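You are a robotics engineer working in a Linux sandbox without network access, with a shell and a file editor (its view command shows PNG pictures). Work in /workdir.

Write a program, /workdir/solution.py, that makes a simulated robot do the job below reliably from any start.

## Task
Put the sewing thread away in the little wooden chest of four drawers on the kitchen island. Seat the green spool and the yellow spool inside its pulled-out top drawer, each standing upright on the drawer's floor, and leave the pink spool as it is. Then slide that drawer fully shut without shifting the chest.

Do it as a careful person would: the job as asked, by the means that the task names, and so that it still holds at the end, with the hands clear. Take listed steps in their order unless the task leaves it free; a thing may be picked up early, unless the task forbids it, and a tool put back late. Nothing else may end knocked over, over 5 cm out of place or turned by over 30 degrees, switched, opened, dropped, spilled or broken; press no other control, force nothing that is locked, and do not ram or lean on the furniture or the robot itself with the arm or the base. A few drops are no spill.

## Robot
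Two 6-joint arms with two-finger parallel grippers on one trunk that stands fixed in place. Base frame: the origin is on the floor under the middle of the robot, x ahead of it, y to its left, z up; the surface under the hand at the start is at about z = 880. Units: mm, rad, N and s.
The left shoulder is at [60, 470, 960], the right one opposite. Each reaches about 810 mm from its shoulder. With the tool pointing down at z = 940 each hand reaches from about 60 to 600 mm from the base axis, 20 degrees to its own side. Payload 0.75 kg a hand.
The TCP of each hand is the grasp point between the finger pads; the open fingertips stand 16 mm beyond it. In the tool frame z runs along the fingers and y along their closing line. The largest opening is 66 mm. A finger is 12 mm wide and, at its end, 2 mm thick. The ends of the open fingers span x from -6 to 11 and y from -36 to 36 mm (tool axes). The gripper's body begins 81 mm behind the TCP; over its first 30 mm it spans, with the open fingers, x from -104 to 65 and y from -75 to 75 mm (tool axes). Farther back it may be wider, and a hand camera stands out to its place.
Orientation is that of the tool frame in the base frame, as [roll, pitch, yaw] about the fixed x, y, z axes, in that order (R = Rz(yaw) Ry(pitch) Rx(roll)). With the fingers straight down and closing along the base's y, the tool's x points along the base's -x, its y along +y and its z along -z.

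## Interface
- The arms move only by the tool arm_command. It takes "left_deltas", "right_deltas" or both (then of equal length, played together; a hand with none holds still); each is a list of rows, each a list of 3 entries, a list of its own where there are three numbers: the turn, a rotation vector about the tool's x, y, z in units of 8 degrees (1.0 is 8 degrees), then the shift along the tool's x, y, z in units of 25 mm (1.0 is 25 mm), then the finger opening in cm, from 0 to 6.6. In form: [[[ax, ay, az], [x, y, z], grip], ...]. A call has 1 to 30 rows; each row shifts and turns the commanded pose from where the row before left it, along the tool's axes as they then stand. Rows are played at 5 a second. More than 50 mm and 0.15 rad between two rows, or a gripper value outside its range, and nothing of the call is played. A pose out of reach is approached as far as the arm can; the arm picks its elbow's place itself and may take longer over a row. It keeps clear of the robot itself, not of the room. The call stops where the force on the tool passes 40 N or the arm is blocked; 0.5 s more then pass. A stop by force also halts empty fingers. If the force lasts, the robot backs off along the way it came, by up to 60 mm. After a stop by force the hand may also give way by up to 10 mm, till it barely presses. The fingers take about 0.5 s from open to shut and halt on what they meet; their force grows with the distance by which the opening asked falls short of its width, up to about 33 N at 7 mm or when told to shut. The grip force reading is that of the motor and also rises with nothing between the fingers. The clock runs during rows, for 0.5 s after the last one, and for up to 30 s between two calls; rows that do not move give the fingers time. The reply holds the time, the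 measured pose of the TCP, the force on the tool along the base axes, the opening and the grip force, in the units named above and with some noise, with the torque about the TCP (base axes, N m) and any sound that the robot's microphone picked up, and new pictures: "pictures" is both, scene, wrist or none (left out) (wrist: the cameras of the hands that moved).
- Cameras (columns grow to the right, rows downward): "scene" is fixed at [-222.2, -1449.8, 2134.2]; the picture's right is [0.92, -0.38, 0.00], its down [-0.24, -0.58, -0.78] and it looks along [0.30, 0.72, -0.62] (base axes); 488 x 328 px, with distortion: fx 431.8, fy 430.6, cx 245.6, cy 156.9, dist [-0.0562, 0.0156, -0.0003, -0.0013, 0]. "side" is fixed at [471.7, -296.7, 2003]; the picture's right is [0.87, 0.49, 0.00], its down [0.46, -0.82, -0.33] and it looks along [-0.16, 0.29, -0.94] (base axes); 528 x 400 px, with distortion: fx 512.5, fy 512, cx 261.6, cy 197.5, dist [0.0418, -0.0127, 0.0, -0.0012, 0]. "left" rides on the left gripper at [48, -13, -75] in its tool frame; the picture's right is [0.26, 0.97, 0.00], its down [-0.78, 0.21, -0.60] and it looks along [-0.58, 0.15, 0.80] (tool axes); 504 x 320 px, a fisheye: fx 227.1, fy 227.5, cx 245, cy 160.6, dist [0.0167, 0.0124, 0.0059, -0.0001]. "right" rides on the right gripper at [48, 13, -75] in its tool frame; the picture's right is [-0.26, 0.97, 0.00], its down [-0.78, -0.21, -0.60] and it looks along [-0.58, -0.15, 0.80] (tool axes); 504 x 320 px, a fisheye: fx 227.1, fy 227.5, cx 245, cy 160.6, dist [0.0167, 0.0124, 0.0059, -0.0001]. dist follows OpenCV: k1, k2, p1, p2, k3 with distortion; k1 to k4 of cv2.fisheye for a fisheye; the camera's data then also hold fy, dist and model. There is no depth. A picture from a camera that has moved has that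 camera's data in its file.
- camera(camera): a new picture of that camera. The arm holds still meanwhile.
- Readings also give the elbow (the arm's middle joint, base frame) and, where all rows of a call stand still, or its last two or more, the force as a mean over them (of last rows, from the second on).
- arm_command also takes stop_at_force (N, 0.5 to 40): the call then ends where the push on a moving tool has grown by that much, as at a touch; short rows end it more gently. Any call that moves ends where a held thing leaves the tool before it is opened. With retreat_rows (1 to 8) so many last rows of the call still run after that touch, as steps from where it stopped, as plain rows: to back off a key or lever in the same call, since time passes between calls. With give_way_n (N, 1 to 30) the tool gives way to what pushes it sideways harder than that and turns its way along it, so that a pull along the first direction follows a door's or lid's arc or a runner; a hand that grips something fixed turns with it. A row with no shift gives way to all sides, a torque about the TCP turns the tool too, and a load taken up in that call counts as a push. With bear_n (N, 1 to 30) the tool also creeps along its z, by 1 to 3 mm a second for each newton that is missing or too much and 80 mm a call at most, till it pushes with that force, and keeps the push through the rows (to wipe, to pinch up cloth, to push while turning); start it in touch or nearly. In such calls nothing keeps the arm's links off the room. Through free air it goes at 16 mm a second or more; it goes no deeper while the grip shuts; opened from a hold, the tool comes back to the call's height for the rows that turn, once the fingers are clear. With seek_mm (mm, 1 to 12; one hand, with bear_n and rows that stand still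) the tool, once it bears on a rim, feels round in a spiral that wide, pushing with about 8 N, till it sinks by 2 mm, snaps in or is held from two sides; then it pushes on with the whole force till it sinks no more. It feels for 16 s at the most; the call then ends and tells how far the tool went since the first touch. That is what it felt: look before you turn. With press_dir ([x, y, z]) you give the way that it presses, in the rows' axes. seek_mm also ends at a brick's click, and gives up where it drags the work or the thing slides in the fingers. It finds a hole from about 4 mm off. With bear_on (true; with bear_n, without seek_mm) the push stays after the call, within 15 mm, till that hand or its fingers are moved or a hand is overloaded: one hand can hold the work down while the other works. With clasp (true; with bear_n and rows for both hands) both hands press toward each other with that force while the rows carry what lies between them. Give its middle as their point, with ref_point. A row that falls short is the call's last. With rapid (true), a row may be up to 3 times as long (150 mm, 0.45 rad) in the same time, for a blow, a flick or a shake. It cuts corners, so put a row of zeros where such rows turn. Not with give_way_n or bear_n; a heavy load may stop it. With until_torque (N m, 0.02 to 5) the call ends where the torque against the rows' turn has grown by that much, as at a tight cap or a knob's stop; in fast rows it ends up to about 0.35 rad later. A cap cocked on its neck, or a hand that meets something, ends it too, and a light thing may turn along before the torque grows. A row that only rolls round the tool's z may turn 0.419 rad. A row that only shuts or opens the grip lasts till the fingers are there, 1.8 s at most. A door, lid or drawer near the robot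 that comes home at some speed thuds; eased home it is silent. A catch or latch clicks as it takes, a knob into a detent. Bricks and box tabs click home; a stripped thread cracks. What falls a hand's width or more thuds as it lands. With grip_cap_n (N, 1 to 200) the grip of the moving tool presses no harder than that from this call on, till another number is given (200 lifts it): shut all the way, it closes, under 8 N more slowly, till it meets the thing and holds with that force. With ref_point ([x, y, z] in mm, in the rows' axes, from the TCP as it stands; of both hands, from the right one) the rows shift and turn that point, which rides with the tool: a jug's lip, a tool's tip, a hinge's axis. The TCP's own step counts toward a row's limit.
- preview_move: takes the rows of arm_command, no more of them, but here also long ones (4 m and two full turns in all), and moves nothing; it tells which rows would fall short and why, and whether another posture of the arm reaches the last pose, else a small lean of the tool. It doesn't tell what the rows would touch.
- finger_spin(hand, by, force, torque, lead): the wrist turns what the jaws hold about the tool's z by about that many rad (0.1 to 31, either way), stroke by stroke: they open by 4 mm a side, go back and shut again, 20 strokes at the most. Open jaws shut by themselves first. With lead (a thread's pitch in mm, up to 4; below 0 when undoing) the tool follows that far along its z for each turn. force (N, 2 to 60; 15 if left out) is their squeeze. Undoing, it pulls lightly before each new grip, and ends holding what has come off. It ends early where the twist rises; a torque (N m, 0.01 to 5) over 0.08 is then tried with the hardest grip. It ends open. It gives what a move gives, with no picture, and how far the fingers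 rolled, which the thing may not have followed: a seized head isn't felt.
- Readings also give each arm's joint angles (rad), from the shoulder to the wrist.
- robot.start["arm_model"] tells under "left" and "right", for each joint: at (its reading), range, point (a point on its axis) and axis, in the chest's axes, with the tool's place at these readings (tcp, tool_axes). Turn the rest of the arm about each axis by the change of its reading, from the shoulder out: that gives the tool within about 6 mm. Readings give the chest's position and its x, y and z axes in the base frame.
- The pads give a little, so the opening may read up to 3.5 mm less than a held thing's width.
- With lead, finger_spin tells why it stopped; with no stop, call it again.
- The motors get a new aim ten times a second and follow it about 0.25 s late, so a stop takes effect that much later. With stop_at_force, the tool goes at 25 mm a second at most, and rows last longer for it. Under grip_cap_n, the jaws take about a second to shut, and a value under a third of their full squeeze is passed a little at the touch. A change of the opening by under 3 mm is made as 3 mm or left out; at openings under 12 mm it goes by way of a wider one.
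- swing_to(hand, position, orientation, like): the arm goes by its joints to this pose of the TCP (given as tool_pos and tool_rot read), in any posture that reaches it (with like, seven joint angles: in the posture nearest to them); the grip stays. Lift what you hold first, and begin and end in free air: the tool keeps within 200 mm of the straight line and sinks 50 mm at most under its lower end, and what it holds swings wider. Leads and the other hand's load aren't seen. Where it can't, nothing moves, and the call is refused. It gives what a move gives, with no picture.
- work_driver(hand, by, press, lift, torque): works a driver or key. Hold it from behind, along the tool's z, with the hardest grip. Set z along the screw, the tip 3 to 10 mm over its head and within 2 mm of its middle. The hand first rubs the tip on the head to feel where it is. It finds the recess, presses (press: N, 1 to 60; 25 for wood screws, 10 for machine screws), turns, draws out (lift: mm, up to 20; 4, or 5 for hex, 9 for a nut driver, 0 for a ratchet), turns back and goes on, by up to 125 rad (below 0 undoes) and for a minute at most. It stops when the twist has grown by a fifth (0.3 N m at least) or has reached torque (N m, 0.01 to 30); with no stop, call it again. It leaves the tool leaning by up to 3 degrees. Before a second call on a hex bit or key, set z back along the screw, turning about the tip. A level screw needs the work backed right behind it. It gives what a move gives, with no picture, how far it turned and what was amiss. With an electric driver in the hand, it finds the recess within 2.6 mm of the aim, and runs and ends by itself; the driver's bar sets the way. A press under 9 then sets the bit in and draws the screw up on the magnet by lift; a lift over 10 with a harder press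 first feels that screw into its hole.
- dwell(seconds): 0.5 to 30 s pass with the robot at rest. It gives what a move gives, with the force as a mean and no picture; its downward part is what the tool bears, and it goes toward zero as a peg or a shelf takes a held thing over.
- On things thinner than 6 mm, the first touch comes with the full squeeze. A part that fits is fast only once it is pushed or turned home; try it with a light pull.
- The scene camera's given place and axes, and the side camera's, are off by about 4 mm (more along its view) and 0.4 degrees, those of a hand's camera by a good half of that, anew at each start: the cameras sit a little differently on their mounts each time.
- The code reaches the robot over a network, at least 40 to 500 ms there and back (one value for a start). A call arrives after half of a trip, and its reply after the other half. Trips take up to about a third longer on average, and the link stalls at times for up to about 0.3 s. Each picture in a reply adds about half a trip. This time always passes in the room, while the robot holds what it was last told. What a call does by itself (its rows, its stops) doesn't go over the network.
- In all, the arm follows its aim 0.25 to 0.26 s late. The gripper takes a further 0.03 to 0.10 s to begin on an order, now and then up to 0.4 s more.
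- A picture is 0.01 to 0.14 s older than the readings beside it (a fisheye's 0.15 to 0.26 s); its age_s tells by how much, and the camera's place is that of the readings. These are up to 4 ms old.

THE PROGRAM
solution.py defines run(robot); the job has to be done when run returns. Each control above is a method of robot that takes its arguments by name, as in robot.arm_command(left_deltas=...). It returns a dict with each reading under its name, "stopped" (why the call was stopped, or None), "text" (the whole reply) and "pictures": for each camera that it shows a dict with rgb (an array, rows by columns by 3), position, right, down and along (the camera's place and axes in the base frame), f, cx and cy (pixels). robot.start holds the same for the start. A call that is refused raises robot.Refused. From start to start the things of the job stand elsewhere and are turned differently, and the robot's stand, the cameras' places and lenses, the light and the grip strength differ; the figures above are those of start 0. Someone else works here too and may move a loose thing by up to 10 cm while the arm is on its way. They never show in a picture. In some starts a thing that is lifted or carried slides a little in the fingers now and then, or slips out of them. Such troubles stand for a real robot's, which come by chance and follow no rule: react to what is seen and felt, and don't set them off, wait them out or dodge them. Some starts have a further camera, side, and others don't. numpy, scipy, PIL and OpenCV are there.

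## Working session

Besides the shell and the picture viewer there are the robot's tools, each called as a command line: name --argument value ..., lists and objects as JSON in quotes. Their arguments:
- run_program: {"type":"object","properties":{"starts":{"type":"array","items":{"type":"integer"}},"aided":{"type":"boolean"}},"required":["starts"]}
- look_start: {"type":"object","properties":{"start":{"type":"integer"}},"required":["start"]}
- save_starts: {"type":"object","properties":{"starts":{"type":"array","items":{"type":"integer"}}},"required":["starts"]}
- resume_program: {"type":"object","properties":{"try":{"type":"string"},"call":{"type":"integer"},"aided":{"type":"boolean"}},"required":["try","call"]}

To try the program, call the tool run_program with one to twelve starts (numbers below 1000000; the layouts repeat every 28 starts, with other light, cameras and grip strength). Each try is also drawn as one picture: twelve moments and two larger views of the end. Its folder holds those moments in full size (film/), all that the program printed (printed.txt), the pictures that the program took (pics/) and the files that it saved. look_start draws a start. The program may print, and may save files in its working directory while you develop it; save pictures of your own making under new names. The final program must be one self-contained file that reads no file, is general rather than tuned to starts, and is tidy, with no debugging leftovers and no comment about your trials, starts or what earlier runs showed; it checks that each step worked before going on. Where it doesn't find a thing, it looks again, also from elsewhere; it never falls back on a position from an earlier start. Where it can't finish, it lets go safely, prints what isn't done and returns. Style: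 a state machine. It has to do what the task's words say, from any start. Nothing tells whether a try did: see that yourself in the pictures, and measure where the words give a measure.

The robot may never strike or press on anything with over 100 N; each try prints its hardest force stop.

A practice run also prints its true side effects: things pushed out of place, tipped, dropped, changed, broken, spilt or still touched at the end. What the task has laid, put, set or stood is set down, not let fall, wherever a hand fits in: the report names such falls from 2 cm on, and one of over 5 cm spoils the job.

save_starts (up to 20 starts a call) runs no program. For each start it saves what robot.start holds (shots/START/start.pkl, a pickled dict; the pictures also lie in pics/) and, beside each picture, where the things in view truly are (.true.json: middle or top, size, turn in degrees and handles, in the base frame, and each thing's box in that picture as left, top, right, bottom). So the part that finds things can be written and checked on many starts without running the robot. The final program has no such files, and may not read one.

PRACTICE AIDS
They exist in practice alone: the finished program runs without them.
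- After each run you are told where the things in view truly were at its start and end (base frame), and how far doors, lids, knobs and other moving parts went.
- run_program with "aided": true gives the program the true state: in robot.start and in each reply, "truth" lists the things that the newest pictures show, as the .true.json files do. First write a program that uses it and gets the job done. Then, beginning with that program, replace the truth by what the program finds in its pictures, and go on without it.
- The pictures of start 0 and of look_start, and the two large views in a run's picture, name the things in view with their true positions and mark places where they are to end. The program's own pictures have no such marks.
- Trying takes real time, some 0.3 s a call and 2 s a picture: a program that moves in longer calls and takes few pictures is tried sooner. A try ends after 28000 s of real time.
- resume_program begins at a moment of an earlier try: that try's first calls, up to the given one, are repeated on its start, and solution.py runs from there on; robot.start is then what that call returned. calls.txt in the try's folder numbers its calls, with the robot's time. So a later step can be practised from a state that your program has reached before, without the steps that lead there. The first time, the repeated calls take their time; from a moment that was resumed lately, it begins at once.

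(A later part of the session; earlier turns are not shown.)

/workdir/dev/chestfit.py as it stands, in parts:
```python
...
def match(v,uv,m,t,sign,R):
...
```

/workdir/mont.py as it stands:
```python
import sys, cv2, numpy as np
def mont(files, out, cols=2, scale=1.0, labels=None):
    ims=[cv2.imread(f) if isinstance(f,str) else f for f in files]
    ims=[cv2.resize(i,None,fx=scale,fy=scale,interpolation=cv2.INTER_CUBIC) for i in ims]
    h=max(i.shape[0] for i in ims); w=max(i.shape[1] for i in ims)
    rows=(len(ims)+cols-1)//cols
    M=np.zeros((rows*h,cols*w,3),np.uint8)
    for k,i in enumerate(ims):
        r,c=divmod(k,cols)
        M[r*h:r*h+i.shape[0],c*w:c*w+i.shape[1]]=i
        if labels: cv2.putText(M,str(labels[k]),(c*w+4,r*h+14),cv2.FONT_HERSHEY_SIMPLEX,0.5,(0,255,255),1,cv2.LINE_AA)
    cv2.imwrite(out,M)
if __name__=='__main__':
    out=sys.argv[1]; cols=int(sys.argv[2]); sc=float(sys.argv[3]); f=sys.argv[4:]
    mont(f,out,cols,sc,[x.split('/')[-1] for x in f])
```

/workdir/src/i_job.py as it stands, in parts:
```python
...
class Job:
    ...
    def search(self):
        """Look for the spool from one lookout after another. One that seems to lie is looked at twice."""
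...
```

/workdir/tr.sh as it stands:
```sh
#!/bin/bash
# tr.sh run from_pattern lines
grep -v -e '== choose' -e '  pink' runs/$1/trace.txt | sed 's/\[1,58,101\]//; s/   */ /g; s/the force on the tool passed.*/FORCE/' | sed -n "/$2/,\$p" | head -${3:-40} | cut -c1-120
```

run_program --starts '[40,41,42,43,44,45,46,47]' --aided true

```text
start 40: the program ran to its end; ended at 182 s after 93 calls; force stops 0; side effects: none; picture: runs/012_start40/film.png
truly, at the start (base frame, mm): thread spool middle [430.0, -197.0, 901.0], turned 1.0 degrees; thread drawer top [381.0, 50.0, 959.0], turned -90.0 degrees; thread spool middle [442.0, 248.0, 901.0], turned 100.0 degrees; thread drawer middle [357.0, 50.0, 976.0], slid to 112.0 (shut 0.0, open 112.0); thread spool middle [421.0, 58.0, 981.0], turned -180.0 degrees; pegs drawer middle [469.0, 50.0, 911.0], slid to 0.0 (shut 0.0, open 112.0); buttons drawer middle [469.0, -50.0, 976.0], slid to 0.0 (shut 0.0, open 112.0); little sewing chest middle [500.0, 0.0, 953.0], turned -90.0 degrees; ice dish middle [400.0, 400.0, 898.0], turned 90.0 degrees; coins drawer middle [469.0, -50.0, 911.0], slid to 0.0 (shut 0.0, open 112.0); takoyaki dumpling middle [619.0, -664.0, 898.0], turned 92.0 degrees; takoyaki dumpling middle [625.0, -713.0, 901.0], turned 94.0 degrees; takoyaki dumpling middle [634.0, -749.0, 900.0], turned 88.0 degrees; oblong plate middle [630.0, -730.0, 888.0], turned 90.0 degrees; tea top drawer middle [388.0, -660.0, 729.0], slid to 0.0 (shut 0.0, open 276.0); takoyaki dumpling middle [634.0, -803.0, 901.0], turned 89.0 degrees
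truly, at the end (base frame, mm): thread spool middle [479.0, 47.0, 981.0], turned 31.0 degrees; thread spool middle [443.0, 51.0, 981.0], turned 128.0 degrees; thread drawer middle [469.0, 50.0, 976.0], slid to 0.0 (shut 0.0, open 112.0); ice dish middle [400.0, 400.0, 898.0], turned 90.0 degrees; white radish piece middle [400.0, 550.0, 930.0], turned 90.0 degrees; vacuum pump middle [388.0, 700.0, 1039.0], slid to -0.0 (shut 0.0, open 34.0); buttons drawer middle [469.0, -50.0, 976.0], slid to 0.0 (shut 0.0, open 112.0); vacuum keeper lid middle [402.0, 700.0, 975.0], turned to -0.0 degrees (shut 0.0, open 100.0); tableware top drawer middle [390.0, -220.0, 748.0], slid to 0.0 (shut 0.0, open 276.0); coins drawer middle [469.0, -50.0, 911.0], slid to 0.0 (shut 0.0, open 112.0); pegs drawer middle [469.0, 50.0, 911.0], slid to 0.0 (shut 0.0, open 112.0)
truly, parts that move: thread drawer slides from 0 (shut) to 112 (open) mm: 112 at the start, -0 to 112 on the way, 0 at the end; pegs drawer slides from 0 (shut) to 112 (open) mm: 0 at the start, 0 to 0 on the way, 0 at the end; buttons drawer slides from 0 (shut) to 112 (open) mm: 0 at the start, 0 to 0 on the way, 0 at the end; coins drawer slides from 0 (shut) to 112 (open) mm: 0 at the start, 0 to 0 on the way, 0 at the end; tea top drawer slides from 0 (shut) to 276 (open) mm: 0 at the start, 0 to 0 on the way, 0 at the end; seasoning top drawer slides from 0 (shut) to 276 (open) mm: 0 at the start, 0 to 0 on the way, 0 at the end; tableware top drawer slides from 0 (shut) to 276 (open) mm: 0 at the start, 0 to 0 on the way, 0 at the end; vacuum pump slides from 0 (shut) to 34 (open) mm: -0 at the start, -0 to -0 on the way, -0 at the end
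Done: both spools stand in the drawer, and it is shut.
surv reac gras carr set_ rele veri reac miss sear reac gras carr set_ rele veri insp meet push ease ease ease with fini

start 41: the program ran to its end; ended at 148 s after 84 calls; force stops 0; side effects: none; picture: runs/012_start41/film.png
truly, at the start (base frame, mm): thread spool middle [341.0, -86.0, 901.0], turned -124.0 degrees; thread drawer top [381.0, 50.0, 959.0], turned -90.0 degrees; thread spool middle [400.0, 266.0, 901.0], turned -152.0 degrees; thread drawer middle [357.0, 50.0, 976.0], slid to 112.0 (shut 0.0, open 112.0); thread spool middle [421.0, 58.0, 981.0], turned 180.0 degrees; buttons drawer middle [469.0, -50.0, 976.0], slid to 0.0 (shut 0.0, open 112.0); button middle [493.0, -50.0, 962.0], turned -180.0 degrees; coins drawer middle [469.0, -50.0, 911.0], slid to 0.0 (shut 0.0, open 112.0); little sewing chest middle [500.0, 0.0, 953.0], turned -90.0 degrees; pegs drawer middle [469.0, 50.0, 911.0], slid to 0.0 (shut 0.0, open 112.0); ice dish middle [400.0, 400.0, 898.0], turned 90.0 degrees; seasoning top drawer middle [388.0, 220.0, 729.0], slid to 0.0 (shut 0.0, open 276.0); tableware top drawer middle [390.0, -220.0, 748.0], slid to 0.0 (shut 0.0, open 276.0); white radish piece middle [400.0, 550.0, 930.0], turned 90.0 degrees; mandarin half middle [680.0, 188.0, 902.0], turned 90.0 degrees; yuzu half middle [680.0, 132.0, 902.0], turned 90.0 degrees
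truly, at the end (base frame, mm): thread spool middle [482.0, 55.0, 981.0], turned -114.0 degrees; thread spool middle [446.0, 50.0, 981.0], turned -131.0 degrees; thread drawer middle [469.0, 50.0, 976.0], slid to 0.0 (shut 0.0, open 112.0); ice dish middle [400.0, 400.0, 898.0], turned 90.0 degrees; white radish piece middle [400.0, 550.0, 930.0], turned 90.0 degrees; vacuum pump middle [388.0, 700.0, 1039.0], slid to -0.0 (shut 0.0, open 34.0); buttons drawer middle [469.0, -50.0, 976.0], slid to 0.0 (shut 0.0, open 112.0); vacuum keeper lid middle [403.0, 700.0, 975.0], turned to -0.0 degrees (shut 0.0, open 100.0); tableware top drawer middle [390.0, -220.0, 748.0], slid to 0.0 (shut 0.0, open 276.0); coins drawer middle [469.0, -50.0, 911.0], slid to 0.0 (shut 0.0, open 112.0); pegs drawer middle [469.0, 50.0, 911.0], slid to 0.0 (shut 0.0, open 112.0); thread spool middle [533.0, 58.0, 981.0], turned 180.0 degrees; release valve button middle [424.0, 722.0, 981.0], slid to -0.0 (shut 0.0, open 3.0)
truly, parts that move: thread drawer slides from 0 (shut) to 112 (open) mm: 112 at the start, -0 to 112 on the way, 0 at the end; buttons drawer slides from 0 (shut) to 112 (open) mm: 0 at the start, 0 to 0 on the way, 0 at the end; coins drawer slides from 0 (shut) to 112 (open) mm: 0 at the start, 0 to 0 on the way, 0 at the end; pegs drawer slides from 0 (shut) to 112 (open) mm: 0 at the start, 0 to 0 on the way, 0 at the end; seasoning top drawer slides from 0 (shut) to 276 (open) mm: 0 at the start, 0 to 0 on the way, 0 at the end; tableware top drawer slides from 0 (shut) to 276 (open) mm: 0 at the start, 0 to 0 on the way, 0 at the end; vacuum pump slides from 0 (shut) to 34 (open) mm: -0 at the start, -0 to -0 on the way, -0 at the end; vacuum keeper lid turns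 from 0 (shut) to 100 (open) degrees: -0 at the start, -0 to -0 on the way, -0 at the end
Done: both spools stand in the drawer, and it is shut.
surv reac gras carr set_ rele veri reac gras carr set_ rele veri insp meet push ease ease ease with fini

start 42: the program ran to its end; ended at 146 s after 92 calls; force stops 0; side effects: none; picture: runs/012_start42/film.png
truly, at the start (base frame, mm): thread spool middle [344.0, -367.0, 901.0], turned -130.0 degrees; thread drawer top [381.0, 0.0, 959.0], turned -90.0 degrees; thread spool middle [386.0, 196.0, 901.0], turned -116.0 degrees; thread drawer middle [357.0, 0.0, 976.0], slid to 112.0 (shut 0.0, open 112.0); thread spool middle [421.0, 8.0, 981.0], turned 180.0 degrees; buttons drawer middle [469.0, -100.0, 976.0], slid to 0.0 (shut 0.0, open 112.0); pegs drawer middle [469.0, 0.0, 911.0], slid to 0.0 (shut 0.0, open 112.0); coins drawer middle [469.0, -100.0, 911.0], slid to 0.0 (shut 0.0, open 112.0); little sewing chest middle [500.0, -50.0, 953.0], turned -90.0 degrees; ice dish middle [400.0, 350.0, 898.0], turned 90.0 degrees; seasoning top drawer middle [388.0, 170.0, 729.0], slid to 0.0 (shut 0.0, open 276.0); tableware top drawer middle [390.0, -270.0, 748.0], slid to 0.0 (shut 0.0, open 276.0); yuzu half middle [680.0, 82.0, 902.0], turned 90.0 degrees; mandarin half middle [680.0, 138.0, 902.0], turned 90.0 degrees; lettuce heart middle [644.0, -227.0, 898.0], turned 83.0 degrees; small plate middle [680.0, 110.0, 891.0], turned 90.0 degrees
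truly, at the end (base frame, mm): thread spool middle [481.0, 4.0, 981.0], turned -91.0 degrees; thread spool middle [446.0, -2.0, 981.0], turned -76.0 degrees; thread drawer middle [469.0, 0.0, 976.0], slid to 0.0 (shut 0.0, open 112.0); ice dish middle [400.0, 350.0, 898.0], turned 90.0 degrees; white radish piece middle [400.0, 500.0, 930.0], turned 90.0 degrees; vacuum pump middle [388.0, 650.0, 1039.0], slid to -0.0 (shut 0.0, open 34.0); buttons drawer middle [469.0, -100.0, 976.0], slid to 0.0 (shut 0.0, open 112.0); vacuum keeper lid middle [403.0, 650.0, 975.0], turned to -0.0 degrees (shut 0.0, open 100.0); tableware top drawer middle [390.0, -270.0, 748.0], slid to 0.0 (shut 0.0, open 276.0); coins drawer middle [469.0, -100.0, 911.0], slid to 0.0 (shut 0.0, open 112.0); pegs drawer middle [469.0, 0.0, 911.0], slid to 0.0 (shut 0.0, open 112.0)
truly, parts that move: thread drawer slides from 0 (shut) to 112 (open) mm: 112 at the start, -0 to 112 on the way, 0 at the end; buttons drawer slides from 0 (shut) to 112 (open) mm: 0 at the start, 0 to 0 on the way, 0 at the end; pegs drawer slides from 0 (shut) to 112 (open) mm: 0 at the start, 0 to 0 on the way, 0 at the end; coins drawer slides from 0 (shut) to 112 (open) mm: 0 at the start, 0 to 0 on the way, 0 at the end; seasoning top drawer slides from 0 (shut) to 276 (open) mm: 0 at the start, 0 to 0 on the way, 0 at the end; tableware top drawer slides from 0 (shut) to 276 (open) mm: 0 at the start, 0 to 0 on the way, 0 at the end; vacuum pump slides from 0 (shut) to 34 (open) mm: -0 at the start, -0 to -0 on the way, -0 at the end; vacuum keeper lid turns from 0 (shut) to 100 (open) degrees: -0 at the start, -0 to -0 on the way, -0 at the end
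Done: both spools stand in the drawer, and it is shut.
surv reac gras carr set_ rele veri reac gras carr set_ rele veri insp meet push ease ease ease with fini

start 43: the program ran to its end; ended at 185 s after 115 calls; force stops 0; side effects: none; picture: runs/012_start43/film.png
truly, at the start (base frame, mm): thread spool middle [320.0, -183.0, 901.0], turned 144.0 degrees; thread drawer top [381.0, 100.0, 959.0], turned -90.0 degrees; thread spool middle [368.0, 233.0, 901.0], turned -35.0 degrees; thread drawer middle [357.0, 100.0, 976.0], slid to 112.0 (shut 0.0, open 112.0); buttons drawer middle [469.0, 0.0, 976.0], slid to 0.0 (shut 0.0, open 112.0); thread spool middle [421.0, 108.0, 981.0], turned 180.0 degrees; ice dish middle [400.0, 450.0, 898.0], turned 90.0 degrees; button middle [493.0, 0.0, 962.0], turned -180.0 degrees; coins drawer middle [469.0, 0.0, 911.0], slid to 0.0 (shut 0.0, open 112.0); little sewing chest middle [500.0, 50.0, 953.0], turned -90.0 degrees; pegs drawer middle [469.0, 100.0, 911.0], slid to 0.0 (shut 0.0, open 112.0); white radish piece middle [400.0, 600.0, 930.0], turned 90.0 degrees; pickling cucumber middle [671.0, 348.0, 903.0], turned 90.0 degrees; seasoning top drawer middle [388.0, 270.0, 729.0], slid to 0.0 (shut 0.0, open 276.0); pickling cucumber middle [671.0, 394.0, 903.0], turned 82.0 degrees; wooden board middle [670.0, 385.0, 886.0], turned 90.0 degrees
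truly, at the end (base frame, mm): thread spool middle [483.0, 103.0, 981.0], turned -170.0 degrees; thread spool middle [445.0, 98.0, 981.0], turned 56.0 degrees; thread drawer middle [469.0, 100.0, 976.0], slid to 0.0 (shut 0.0, open 112.0); ice dish middle [400.0, 450.0, 898.0], turned 90.0 degrees; white radish piece middle [400.0, 600.0, 930.0], turned 90.0 degrees; vacuum pump middle [388.0, 750.0, 1039.0], slid to -0.0 (shut 0.0, open 34.0); buttons drawer middle [469.0, 0.0, 976.0], slid to 0.0 (shut 0.0, open 112.0); vacuum keeper lid middle [403.0, 750.0, 975.0], turned to -0.0 degrees (shut 0.0, open 100.0); tableware top drawer middle [390.0, -170.0, 748.0], slid to 0.0 (shut 0.0, open 276.0); coins drawer middle [469.0, 0.0, 911.0], slid to 0.0 (shut 0.0, open 112.0); pegs drawer middle [469.0, 100.0, 911.0], slid to 0.0 (shut 0.0, open 112.0)
truly, parts that move: thread drawer slides from 0 (shut) to 112 (open) mm: 112 at the start, 0 to 112 on the way, 0 at the end; buttons drawer slides from 0 (shut) to 112 (open) mm: 0 at the start, 0 to 0 on the way, 0 at the end; coins drawer slides from 0 (shut) to 112 (open) mm: 0 at the start, 0 to 0 on the way, 0 at the end; pegs drawer slides from 0 (shut) to 112 (open) mm: 0 at the start, 0 to 0 on the way, 0 at the end; seasoning top drawer slides from 0 (shut) to 276 (open) mm: 0 at the start, 0 to 0 on the way, 0 at the end; tableware top drawer slides from 0 (shut) to 276 (open) mm: 0 at the start, 0 to 0 on the way, 0 at the end; vacuum pump slides from 0 (shut) to 34 (open) mm: -0 at the start, -0 to -0 on the way, -0 at the end; vacuum keeper lid turns from 0 (shut) to 100 (open) degrees: -0 at the start, -0 to -0 on the way, -0 at the end
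Done: both spools stand in the drawer, and it is shut.
surv reac gras carr set_ rele veri reac gras carr set_ rele veri reac gras carr set_ rele veri insp meet push ease ease ease with fini

start 44: the program ran to its end; ended at 199 s after 117 calls; force stops 0; side effects: none; picture: runs/012_start44/film.png
truly, at the start (base frame, mm): thread spool middle [449.0, -308.0, 901.0], turned 140.0 degrees; thread drawer top [381.0, 0.0, 959.0], turned -90.0 degrees; thread spool middle [324.0, 46.0, 901.0], turned -1.0 degrees; thread drawer middle [357.0, 0.0, 976.0], slid to 112.0 (shut 0.0, open 112.0); thread spool middle [421.0, 8.0, 981.0], turned 180.0 degrees; buttons drawer middle [469.0, -100.0, 976.0], slid to 0.0 (shut 0.0, open 112.0); pegs drawer middle [469.0, 0.0, 911.0], slid to 0.0 (shut 0.0, open 112.0); little sewing chest middle [500.0, -50.0, 953.0], turned -90.0 degrees; coins drawer middle [469.0, -100.0, 911.0], slid to 0.0 (shut 0.0, open 112.0); ice dish middle [400.0, 350.0, 898.0], turned 90.0 degrees; seasoning top drawer middle [388.0, 170.0, 729.0], slid to 0.0 (shut 0.0, open 276.0); tableware top drawer middle [390.0, -270.0, 748.0], slid to 0.0 (shut 0.0, open 276.0); yuzu half middle [680.0, 82.0, 902.0], turned 90.0 degrees; mandarin half middle [680.0, 138.0, 902.0], turned 90.0 degrees; small plate middle [680.0, 110.0, 891.0], turned 90.0 degrees
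truly, at the end (base frame, mm): thread spool middle [480.0, 3.0, 981.0], turned 160.0 degrees; thread spool middle [442.0, 3.0, 981.0], turned 94.0 degrees; thread drawer middle [469.0, 0.0, 976.0], slid to 0.0 (shut 0.0, open 112.0); ice dish middle [400.0, 350.0, 898.0], turned 90.0 degrees; white radish piece middle [400.0, 500.0, 930.0], turned 90.0 degrees; vacuum pump middle [388.0, 650.0, 1039.0], slid to -0.0 (shut 0.0, open 34.0); buttons drawer middle [469.0, -100.0, 976.0], slid to 0.0 (shut 0.0, open 112.0); vacuum keeper lid middle [403.0, 650.0, 975.0], turned to -0.0 degrees (shut 0.0, open 100.0); tableware top drawer middle [390.0, -270.0, 748.0], slid to 0.0 (shut 0.0, open 276.0); coins drawer middle [469.0, -100.0, 911.0], slid to 0.0 (shut 0.0, open 112.0); pegs drawer middle [469.0, 0.0, 911.0], slid to 0.0 (shut 0.0, open 112.0)
truly, parts that move: thread drawer slides from 0 (shut) to 112 (open) mm: 112 at the start, -0 to 112 on the way, 0 at the end; buttons drawer slides from 0 (shut) to 112 (open) mm: 0 at the start, 0 to 0 on the way, 0 at the end; pegs drawer slides from 0 (shut) to 112 (open) mm: 0 at the start, 0 to 0 on the way, 0 at the end; coins drawer slides from 0 (shut) to 112 (open) mm: 0 at the start, 0 to 0 on the way, 0 at the end; seasoning top drawer slides from 0 (shut) to 276 (open) mm: 0 at the start, 0 to 0 on the way, 0 at the end; tableware top drawer slides from 0 (shut) to 276 (open) mm: 0 at the start, 0 to 0 on the way, 0 at the end; tableware second drawer slides from 0 (shut) to 276 (open) mm: 0 at the start, 0 to 0 on the way, 0 at the end; vacuum pump slides from 0 (shut) to 34 (open) mm: -0 at the start, -0 to -0 on the way, -0 at the end
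Done: both spools stand in the drawer, and it is shut.
surv reac reac reac gras carr set_ rele veri sear reac gras carr set_ rele veri reac gras carr set_ rele veri insp meet push ease ease ease with fini

start 45: the program ran to its end; ended at 220 s after 123 calls; force stops 0; side effects: none; picture: runs/012_start45/film.png
truly, at the start (base frame, mm): thread spool middle [340.0, -330.0, 901.0], turned 32.0 degrees; thread drawer top [381.0, 0.0, 959.0], turned -90.0 degrees; thread spool middle [394.0, 121.0, 901.0], turned -175.0 degrees; thread drawer middle [357.0, 0.0, 976.0], slid to 112.0 (shut 0.0, open 112.0); thread spool middle [421.0, 8.0, 981.0], turned 180.0 degrees; buttons drawer middle [469.0, -100.0, 976.0], slid to 0.0 (shut 0.0, open 112.0); coins drawer middle [469.0, -100.0, 911.0], slid to 0.0 (shut 0.0, open 112.0); little sewing chest middle [500.0, -50.0, 953.0], turned -90.0 degrees; pegs drawer middle [469.0, 0.0, 911.0], slid to 0.0 (shut 0.0, open 112.0); ice dish middle [400.0, 350.0, 898.0], turned 90.0 degrees; tableware top drawer middle [390.0, -270.0, 748.0], slid to 0.0 (shut 0.0, open 276.0); noodle bowl middle [645.0, -250.0, 921.0], turned 90.0 degrees; lettuce heart middle [644.0, -227.0, 898.0], turned 83.0 degrees; lettuce heart middle [644.0, -262.0, 899.0], turned 89.0 degrees; seasoning top drawer middle [388.0, 170.0, 729.0], slid to 0.0 (shut 0.0, open 276.0)
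truly, at the end (base frame, mm): thread spool middle [482.0, 5.0, 981.0], turned 52.0 degrees; thread spool middle [447.0, 1.0, 981.0], turned -85.0 degrees; thread drawer middle [469.0, 0.0, 976.0], slid to -0.0 (shut 0.0, open 112.0); ice dish middle [400.0, 350.0, 898.0], turned 90.0 degrees; white radish piece middle [400.0, 500.0, 930.0], turned 90.0 degrees; vacuum pump middle [388.0, 650.0, 1039.0], slid to -0.0 (shut 0.0, open 34.0); buttons drawer middle [469.0, -100.0, 976.0], slid to 0.0 (shut 0.0, open 112.0); vacuum keeper lid middle [403.0, 650.0, 975.0], turned to -0.0 degrees (shut 0.0, open 100.0); tableware top drawer middle [390.0, -270.0, 748.0], slid to 0.0 (shut 0.0, open 276.0); coins drawer middle [469.0, -100.0, 911.0], slid to 0.0 (shut 0.0, open 112.0); pegs drawer middle [469.0, 0.0, 911.0], slid to 0.0 (shut 0.0, open 112.0); release valve button middle [424.0, 672.0, 981.0], slid to -0.0 (shut 0.0, open 3.0)
truly, parts that move: thread drawer slides from 0 (shut) to 112 (open) mm: 112 at the start, -0 to 112 on the way, -0 at the end; buttons drawer slides from 0 (shut) to 112 (open) mm: 0 at the start, 0 to 0 on the way, 0 at the end; coins drawer slides from 0 (shut) to 112 (open) mm: 0 at the start, 0 to 0 on the way, 0 at the end; pegs drawer slides from 0 (shut) to 112 (open) mm: 0 at the start, 0 to 0 on the way, 0 at the end; tableware top drawer slides from 0 (shut) to 276 (open) mm: 0 at the start, 0 to 0 on the way, 0 at the end; seasoning top drawer slides from 0 (shut) to 276 (open) mm: 0 at the start, 0 to 0 on the way, 0 at the end; tableware second drawer slides from 0 (shut) to 276 (open) mm: 0 at the start, 0 to 0 on the way, 0 at the end; vacuum pump slides from 0 (shut) to 34 (open) mm: -0 at the start, -0 to -0 on the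 way, -0 at the end
Done: both spools stand in the drawer, and it is shut.
surv reac gras carr set_ rele veri reac reac reac gras carr set_ carr set_ rele veri reac gras carr set_ rele veri insp meet push ease ease ease with fini

start 46: the program ran to its end; ended at 145 s after 90 calls; force stops 0; side effects: none; picture: runs/012_start46/film.png
truly, at the start (base frame, mm): thread spool middle [488.0, -181.0, 901.0], turned -47.0 degrees; thread drawer top [381.0, 50.0, 959.0], turned -90.0 degrees; thread spool middle [386.0, 221.0, 901.0], turned -116.0 degrees; thread drawer middle [357.0, 50.0, 976.0], slid to 112.0 (shut 0.0, open 112.0); thread spool middle [421.0, 58.0, 981.0], turned -180.0 degrees; buttons drawer middle [469.0, -50.0, 976.0], slid to 0.0 (shut 0.0, open 112.0); button middle [493.0, -50.0, 962.0], turned -180.0 degrees; ice dish middle [400.0, 400.0, 898.0], turned 90.0 degrees; coins drawer middle [469.0, -50.0, 911.0], slid to 0.0 (shut 0.0, open 112.0); pegs drawer middle [469.0, 50.0, 911.0], slid to 0.0 (shut 0.0, open 112.0); little sewing chest middle [500.0, 0.0, 953.0], turned -90.0 degrees; seasoning top drawer middle [388.0, 220.0, 729.0], slid to 0.0 (shut 0.0, open 276.0); white radish piece middle [400.0, 550.0, 930.0], turned 90.0 degrees; pickling cucumber middle [671.0, 299.0, 903.0], turned 90.0 degrees; tableware top drawer middle [390.0, -220.0, 748.0], slid to 0.0 (shut 0.0, open 276.0); mandarin half middle [680.0, 188.0, 902.0], turned 90.0 degrees
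truly, at the end (base frame, mm): thread spool middle [479.0, 55.0, 981.0], turned -28.0 degrees; thread spool middle [442.0, 50.0, 981.0], turned -86.0 degrees; thread drawer middle [469.0, 50.0, 976.0], slid to 0.0 (shut 0.0, open 112.0); ice dish middle [400.0, 400.0, 898.0], turned 90.0 degrees; white radish piece middle [400.0, 550.0, 930.0], turned 90.0 degrees; vacuum pump middle [388.0, 700.0, 1039.0], slid to -0.0 (shut 0.0, open 34.0); buttons drawer middle [469.0, -50.0, 976.0], slid to 0.0 (shut 0.0, open 112.0); vacuum keeper lid middle [402.0, 700.0, 975.0], turned to -0.0 degrees (shut 0.0, open 100.0); tableware top drawer middle [390.0, -220.0, 748.0], slid to 0.0 (shut 0.0, open 276.0); coins drawer middle [469.0, -50.0, 911.0], slid to 0.0 (shut 0.0, open 112.0); pegs drawer middle [469.0, 50.0, 911.0], slid to 0.0 (shut 0.0, open 112.0)
truly, parts that move: thread drawer slides from 0 (shut) to 112 (open) mm: 112 at the start, -0 to 112 on the way, 0 at the end; buttons drawer slides from 0 (shut) to 112 (open) mm: 0 at the start, 0 to 0 on the way, 0 at the end; coins drawer slides from 0 (shut) to 112 (open) mm: 0 at the start, 0 to 0 on the way, 0 at the end; pegs drawer slides from 0 (shut) to 112 (open) mm: 0 at the start, 0 to 0 on the way, 0 at the end; seasoning top drawer slides from 0 (shut) to 276 (open) mm: 0 at the start, 0 to 0 on the way, 0 at the end; tableware top drawer slides from 0 (shut) to 276 (open) mm: 0 at the start, 0 to 0 on the way, 0 at the end; vacuum pump slides from 0 (shut) to 34 (open) mm: -0 at the start, -0 to -0 on the way, -0 at the end; vacuum keeper lid turns from 0 (shut) to 100 (open) degrees: -0 at the start, -0 to -0 on the way, -0 at the end
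Done: both spools stand in the drawer, and it is shut.
surv reac reac gras carr set_ rele veri reac gras carr set_ rele veri insp meet push ease ease ease with fini

start 47: the program ran to its end; ended at 167 s after 89 calls; force stops 0; side effects: none; picture: runs/012_start47/film.png
truly, at the start (base frame, mm): thread spool middle [343.0, -108.0, 901.0], turned -95.0 degrees; thread drawer top [381.0, 100.0, 959.0], turned -90.0 degrees; thread spool middle [429.0, 265.0, 901.0], turned -58.0 degrees; thread drawer middle [357.0, 100.0, 976.0], slid to 112.0 (shut 0.0, open 112.0); thread spool middle [421.0, 108.0, 981.0], turned -180.0 degrees; buttons drawer middle [469.0, 0.0, 976.0], slid to 0.0 (shut 0.0, open 112.0); coins drawer middle [469.0, 0.0, 911.0], slid to 0.0 (shut 0.0, open 112.0); little sewing chest middle [500.0, 50.0, 953.0], turned -90.0 degrees; pegs drawer middle [469.0, 100.0, 911.0], slid to 0.0 (shut 0.0, open 112.0); ice dish middle [400.0, 450.0, 898.0], turned 90.0 degrees; tableware top drawer middle [390.0, -170.0, 748.0], slid to 0.0 (shut 0.0, open 276.0); seasoning top drawer middle [388.0, 270.0, 729.0], slid to 0.0 (shut 0.0, open 276.0); noodle bowl middle [645.0, -150.0, 921.0], turned 90.0 degrees; lettuce heart middle [644.0, -127.0, 898.0], turned 83.0 degrees; lettuce heart middle [644.0, -162.0, 899.0], turned 89.0 degrees
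truly, at the end (base frame, mm): thread spool middle [483.0, 87.0, 981.0], turned -114.0 degrees; thread spool middle [446.0, 100.0, 981.0], turned -27.0 degrees; thread drawer middle [469.0, 100.0, 976.0], slid to 0.0 (shut 0.0, open 112.0); ice dish middle [400.0, 450.0, 898.0], turned 90.0 degrees; white radish piece middle [400.0, 600.0, 930.0], turned 90.0 degrees; vacuum pump middle [388.0, 750.0, 1039.0], slid to -0.0 (shut 0.0, open 34.0); buttons drawer middle [469.0, 0.0, 976.0], slid to 0.0 (shut 0.0, open 112.0); vacuum keeper lid middle [402.0, 750.0, 975.0], turned to -0.0 degrees (shut 0.0, open 100.0); tableware top drawer middle [390.0, -170.0, 748.0], slid to 0.0 (shut 0.0, open 276.0); coins drawer middle [469.0, 0.0, 911.0], slid to 0.0 (shut 0.0, open 112.0); pegs drawer middle [469.0, 100.0, 911.0], slid to 0.0 (shut 0.0, open 112.0); release valve button middle [424.0, 772.0, 981.0], slid to -0.0 (shut 0.0, open 3.0)
truly, parts that move: thread drawer slides from 0 (shut) to 112 (open) mm: 112 at the start, -0 to 112 on the way, 0 at the end; buttons drawer slides from 0 (shut) to 112 (open) mm: 0 at the start, 0 to 0 on the way, 0 at the end; coins drawer slides from 0 (shut) to 112 (open) mm: 0 at the start, 0 to 0 on the way, 0 at the end; pegs drawer slides from 0 (shut) to 112 (open) mm: 0 at the start, 0 to 0 on the way, 0 at the end; tableware top drawer slides from 0 (shut) to 276 (open) mm: 0 at the start, 0 to 0 on the way, 0 at the end; seasoning top drawer slides from 0 (shut) to 276 (open) mm: 0 at the start, 0 to 0 on the way, 0 at the end; vacuum keeper lid turns from 0 (shut) to 100 (open) degrees: -0 at the start, -0 to -0 on the way, -0 at the end; tableware second drawer slides from 0 (shut) to 276 (open) mm: 0 at the start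, 0 to 0 on the way, 0 at the end
Done: both spools stand in the drawer, and it is shut.
surv reac gras carr set_ rele veri reac gras carr set_ rele veri insp meet push ease ease ease with fini
```

```bash
cd /workdir && cat > dev/summ.py <<'E'
import sys,re,os,glob
for run in sorted(os.listdir('/workdir/runs')):
    f=f'/workdir/runs/{run}/trace.txt'
    if not any(run.startswith(a) for a in sys.argv[1:]) or not os.path.exists(f): continue
    T=open(f).read().split('\n'); st=''; ratios=[]; notes=[]; held=None; ep=[]
    for l in T:
        if l.startswith('=='):
            st=l.split()[1]
            if st=='grasp': held=None
            if st=='release' and held: ep.append('h%.1f,%.1f,%.1f/%d'%tuple(held))
        m=re.match(r' v(\d+) c\d+ . (\w+) (\d+)/(\d+)',l)
        if m:
            if int(m[4])>60: ratios.append((int(m[3])/int(m[4]),st[:4],m[1]))
            if m[2]!='ok': notes.append(f'v{m[1]}:{st[:4]}:{m[2]}({m[3]}/{m[4]})')
            v=m[1]
        m=re.search(r'in tool \[\s*(\S+)\s+(\S+)\s+(\S+?)\s*\] (\S+) (\S+)',l)
        if m:
            h=[float(x) for x in m.groups()[:4]]
            if held and (sum((a-b)**2 for a,b in zip(h[:3],held[:3]))**.5>2 or abs(h[3]-held[3])>5): notes.append(f'v{v}:SLID{held}->{h}'.replace(' ',''))
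            if float(m[5])<0.7: notes.append(f'v{v}:heldov{m[5]}')
            held=h
        if 'held NONE' in l or 'LYING' in l or l.startswith(('STOP','SOUND')) or 'CHEST' in l: notes.append(f'v{v}:{st[:4]}:'+re.sub(r'\s+',' ',l)[:70])
        if 'bore' in l and 'NONE' in l and st=='set_down': notes.append(f'v{v}:boreNONE')
    print(run[4:],'min %.2f %s v%s'%min(ratios),' '.join(ep),'|',' '.join(notes))
E
python3 dev/summ.py 012; ./tr.sh 012_start45 '== reach yellow' 75
```

```text
start40 min 0.43 push v30 h7.9,-0.2,18.2/21 h2.4,0.1,15.6/-2 | v5:gras:no(22/31) v6:gras:no(21/31) v13:reac:no(0/1) v16:reac:no(0/20) v17:gras:no(0/8) v18:gras:no(0/0)
start41 min 0.46 gras v6 h7.6,-0.0,16.5/23 h3.7,-0.6,19.0/-3 | v13:reac:no(21/22) v14:gras:no(7/10) v15:gras:no(0/0)
start42 min 0.51 push v29 h6.6,-0.4,16.7/18 h8.2,-0.1,17.7/11 | v4:reac:no(0/0) v5:gras:no(0/0) v6:gras:no(0/0) v15:gras:no(19/22) v16:gras:no(19/23)
start43 min 0.51 reac v22 h4.8,0.1,16.8/36 h12.4,-0.0,15.3/36 h4.6,0.0,18.5/-3 | v24:gras:no(21/22)
start44 min 0.37 push v39 h4.2,-0.0,17.1/13 h8.7,0.2,12.6/36 h4.9,0.1,16.9/7 | v4:reac:no(2/27) v7:gras:no(18/22) v8:gras:no(19/22) v18:gras:no(13/19) v28:gras:no(23/29)
start45 min 0.35 ease v43 h5.2,0.0,16.6/13 h4.6,-0.1,11.3/4 h5.8,0.4,16.6/12 | v5:gras:no(20/26) v6:gras:no(0/0) v16:reac:no(0/0) v17:gras:no(0/0) v18:gras:no(0/0) v21:set_:no(0/0) v22:set_:no(0/0) v23:set_:no(0/0) v24:set_:no(0/0) v25:set_:no(0/0) v36:veri: pink [-1.6 58.4 93.4] LYING [ 1. -0.] 0.66 0.44
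start46 min 0.58 ease v32 h9.7,-0.4,13.1/23 h4.1,-0.0,16.4/-3 | v6:gras:no(18/35) v7:gras:no(24/37) v14:reac:no(0/20) v15:gras:no(0/9) v16:gras:no(0/9)
start47 min 0.48 meet v24 h11.8,0.0,15.2/28 h2.9,-0.1,18.0/-2 | v5:gras:no(0/13) v6:gras:no(0/16) v13:reac:no(0/25) v14:gras:no(0/13) v15:gras:no(0/7)
== reach yellow c36
 move c37 r [-190. -340. 250.] err [ 1.4 -1.1 -0.7] 1.0
 move c38 l [-26. 170. 86.] err [-0.4 1.6 1.2] 0.6
 v14 c39 l ok 78/125 s113.1 [-50,55,101] [72,188,21] 
 yellow [ 37.2 180.2 21.5] 0.90 0.10
 plan left tilt 15 h-50 room 12.0 None worth 4.2
== reach yellow c39
 move c40 l [ 39. 179. 86.] err [-0.4 0.8 -1.4] 0.4
 v15 c41 l ok 40/46 s113.1 [-50,55,101] [72,188,21] 
 yellow [ 74.4 187.6 21.5] 0.88 0.12
 plan left tilt 10 h-50 room 7.1 None worth 5.4
== reach yellow c41
 move c42 l [ 74. 186. 86.] err [ 1. -0.1 -2.2] 0.5
 v16 c43 l no 0/0 s113.1 [-50,55,101] [72,188,21] 
 yellow [ 71.7 187.7 21.5] 1.05 -0.02
 plan left tilt 10 h-90 room 11.1 None worth 5.7
== grasp yellow c43
 move c44 l [ 72. 186. 86.] err [-0.5 -0. -2.8] 0.7
 move c45 l [ 72. 186. 56.] err [-0.5 -1.6 3.3] 0.5
 move c46 l [ 72. 186. 41.] err [-0.2 0.2 -0.7] 0.1
 v17 c47 l no 0/0 s113.1 [-50,55,101] [72,188,21] 
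 yellow [ 71.8 186.4 21.6] 1.18 -0.16
 v18 c49 l no 0/0 s113.1 [-50,55,101] [72,188,22]t1 
 held [ 71.7 187.5 24. ] t2 in tool [ 3.9 0.1 15. ] 8 0.96 0.06 op 22.8
== carry yellow c49
 move c50 l [ 72. 186. 84.] err [ 0.7 0.7 -1.1] 0.4
 move c51 l [ 72. 186. 202.] err [0.5 0.7 2.2] 0.5
 move c53 l [-80. 49. 202.] err [ 0.3 -0.7 -4.1] 0.5
 place h -10 [-82.1 49.7 101. ] room 4.7 spare 0
== set_down yellow c53
 v19 c54 l ok 159/192 s113.1 [-50,55,101] [-80,46,180]t12 
 held [-80.2 46.1 179.6] t13 in tool [ 4.2 0.1 13.5] 6 0.94 0.07 op 22.8
== carry yellow c54
 move c55 l [-80. 48. 203.] err [-0.3 0.8 -0.8] 0.5
 move c56 l [-80. 48. 203.] err [-0.2 0.9 1.4] 0.3
 move c57 l [-78. 218. 200.] err [-0.9 0.1 1.3] 0.9
 place h -45 [-80. 220. 21.5] room 12.0 spare 156
== set_down yellow c57
 v20 c58 l ok 43/56 s113.1 [-50,55,101] [-80,220,186]t1 
 held [-80.6 219.8 187.6] t1 in tool [ 4.3 0. 12.8] 5 0.96 0.05 op 22.8
 move c59 l [-78. 218. 85.] err [-0.9 -1.3 2. ] 0.7
 v21 c60 l no 0/0 s113.1 [-50,55,101] [-80,218,72]t2 
 held [-81.1 218.7 73.8] t1 in tool [ 4.4 -0. 12.5] 5 0.96 0.05 op 22.8
 move c61 l [-78. 218. 50.] err [ 1. -0.9 0.8] 0.1
 v22 c62 l no 0/0 s113.1 [-50,55,101] [-78,218,36]t2 
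 held [-79.1 219.1 38.5] t0 in tool [ 4.4 -0.1 12.3] 5 0.96 0.05 op 22.8
 move c63 l [-78. 218. 39.] err [-0.4 0.5 -0.9] 0.1
 v23 c64 l no 0/0 s113.1 [-50,55,101] [-80,220,23]t3 
 held [-80.5 220.6 26. ] t0 in tool [ 4.5 -0.1 11.9] 5 0.96 0.05 op 22.8
 move c65 l [-77. 218. 34.] err [0.7 0.2 3.3] 0.5
 v24 c66 l no 0/0 s113.1 [-50,55,101] [-78,219,22]t2 
 held [-79.3 220.2 25. ] t1 in tool [ 4.6 -0.1 11.6] 4 0.96 0.05 op 22.8
 move c67 l [-77. 217. 33.] err [ 1.5 -0.6 3.4] 0.3
 v25 c68 l no 0/0 s113.1 [-50,55,101] [-78,218,22]t2 
 held [-78.5 219.4 25.2] t1 in tool [ 4.6 -0.1 11.3] 4 0.96 0.05 op 22.8
== release yellow c68
 move c70 l [-76. 217. 82.] err [-2.3 -0.4 -8.4] 1.0
== verify yellow c70
 v26 c72 l ok 60/93 s113.1 [-50,55,101] [-78,218,21] 
 bore [-50.2 53.2 101. ] NONE
 yellow [-79.7 219.7 21.5] 1.03 -0.00
== reach yellow c72
 move c73 l [-79. 219. 86.] err [ 0.1 1. -1.8] 0.3
 v27 c74 l ok 115/182 s113.1 [-50,55,101] [-78,218,21] 
 yellow [-79.8 219.9 21.5] 1.09 -0.08
 plan left tilt 15 h-50 room 12.0 None worth 4.2
== grasp yellow c74
 move c75 l [-79. 219. 86.] err [0.4 0.6 0.1] 0.2
 move c76 l [-79. 219. 56.] err [ 0.5 -1.6 2.7] 0.6
 move c77 l [-79. 219. 41.] err [-1. -0.1 0.7] 0.2
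 move c78 l [-79. 219. 41.] err [ 1.5 0.5 -0. ] 0.2
 move c79 l [-79. 219. 41.] err [ 0.1 -0.5 0. ] 0.3
 v28 c80 l ok 77/124 s113.1 [-50,55,101] [-78,218,21] 
 yellow [-79.5 219.8 21.4] 1.15 -0.15
 v29 c82 l ok 33/49 s113.1 [-50,55,101] [-80,217,22]t1 
```

```bash
cd /workdir && python3 mont.py v/m.png 2 0.7 runs/012_start45/fit43.jpg runs/012_start44/fit39.jpg runs/012_start40/fit30.jpg runs/012_start45/fit36.jpg; ./tr.sh 012_start45 '== meet' 22
```

```text
== meet_drawer yellow c103
 move c104 l [-163. 50. 109.] err [-1.2 -2.8 2. ] 0.7
 v38 c105 l ok 72/98 s113.0 [-50,55,101] [-85,51,101] 
 move c106 r [-100. -140. 150.] err [-3.6 -2.5 -1.7] 0.8
 v39 c107 r ok 245/322 s113.1 [-50,55,101] [-85,51,101] 
== push yellow c107
 move c108 l [-100. 50. 109.] err [-7.5 -2. -1.9] 0.7
 v40 c109 r ok 180/321 s80.4 [-23,55,101] [-58,51,101] [28,58,101] slide 84.7
 move c110 l [-70. 50. 109.] err [-0.1 -1.4 0.8] 0.7
 v41 c111 r ok 175/398 s47.4 [15,55,101] [-20,51,101] [66,58,101] slide 46.9
 move c112 l [-45. 50. 109.] err [-0.4 -1.6 -0.9] 0.2
 v42 c113 r ok 150/394 s22.7 [39,55,101] [4,51,101] [90,58,101] slide 22.7
== ease_home yellow c113
 v43 c115 r ok 126/357 s4.8 [57,55,101] [22,51,101] [108,58,101] slide 5.0
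== ease_home yellow c115
 v44 c117 r ok 165/357 s1.1 [60,55,101] [25,51,101] [111,58,101] slide 1.7
== ease_home yellow c117
 v45 c119 r ok 191/395 s-0.0 [62,55,101] [27,51,101] [113,58,101] slide -0.0
== withdraw yellow c119
 v46 c121 r ok 246/394 s-0.4 [62,55,101] [27,51,101] [113,58,101] slide -0.0
== finish yellow c121
 move c122 l [-190. 340. 250.] err [-2.5 8.5 11.3] 1.7
```

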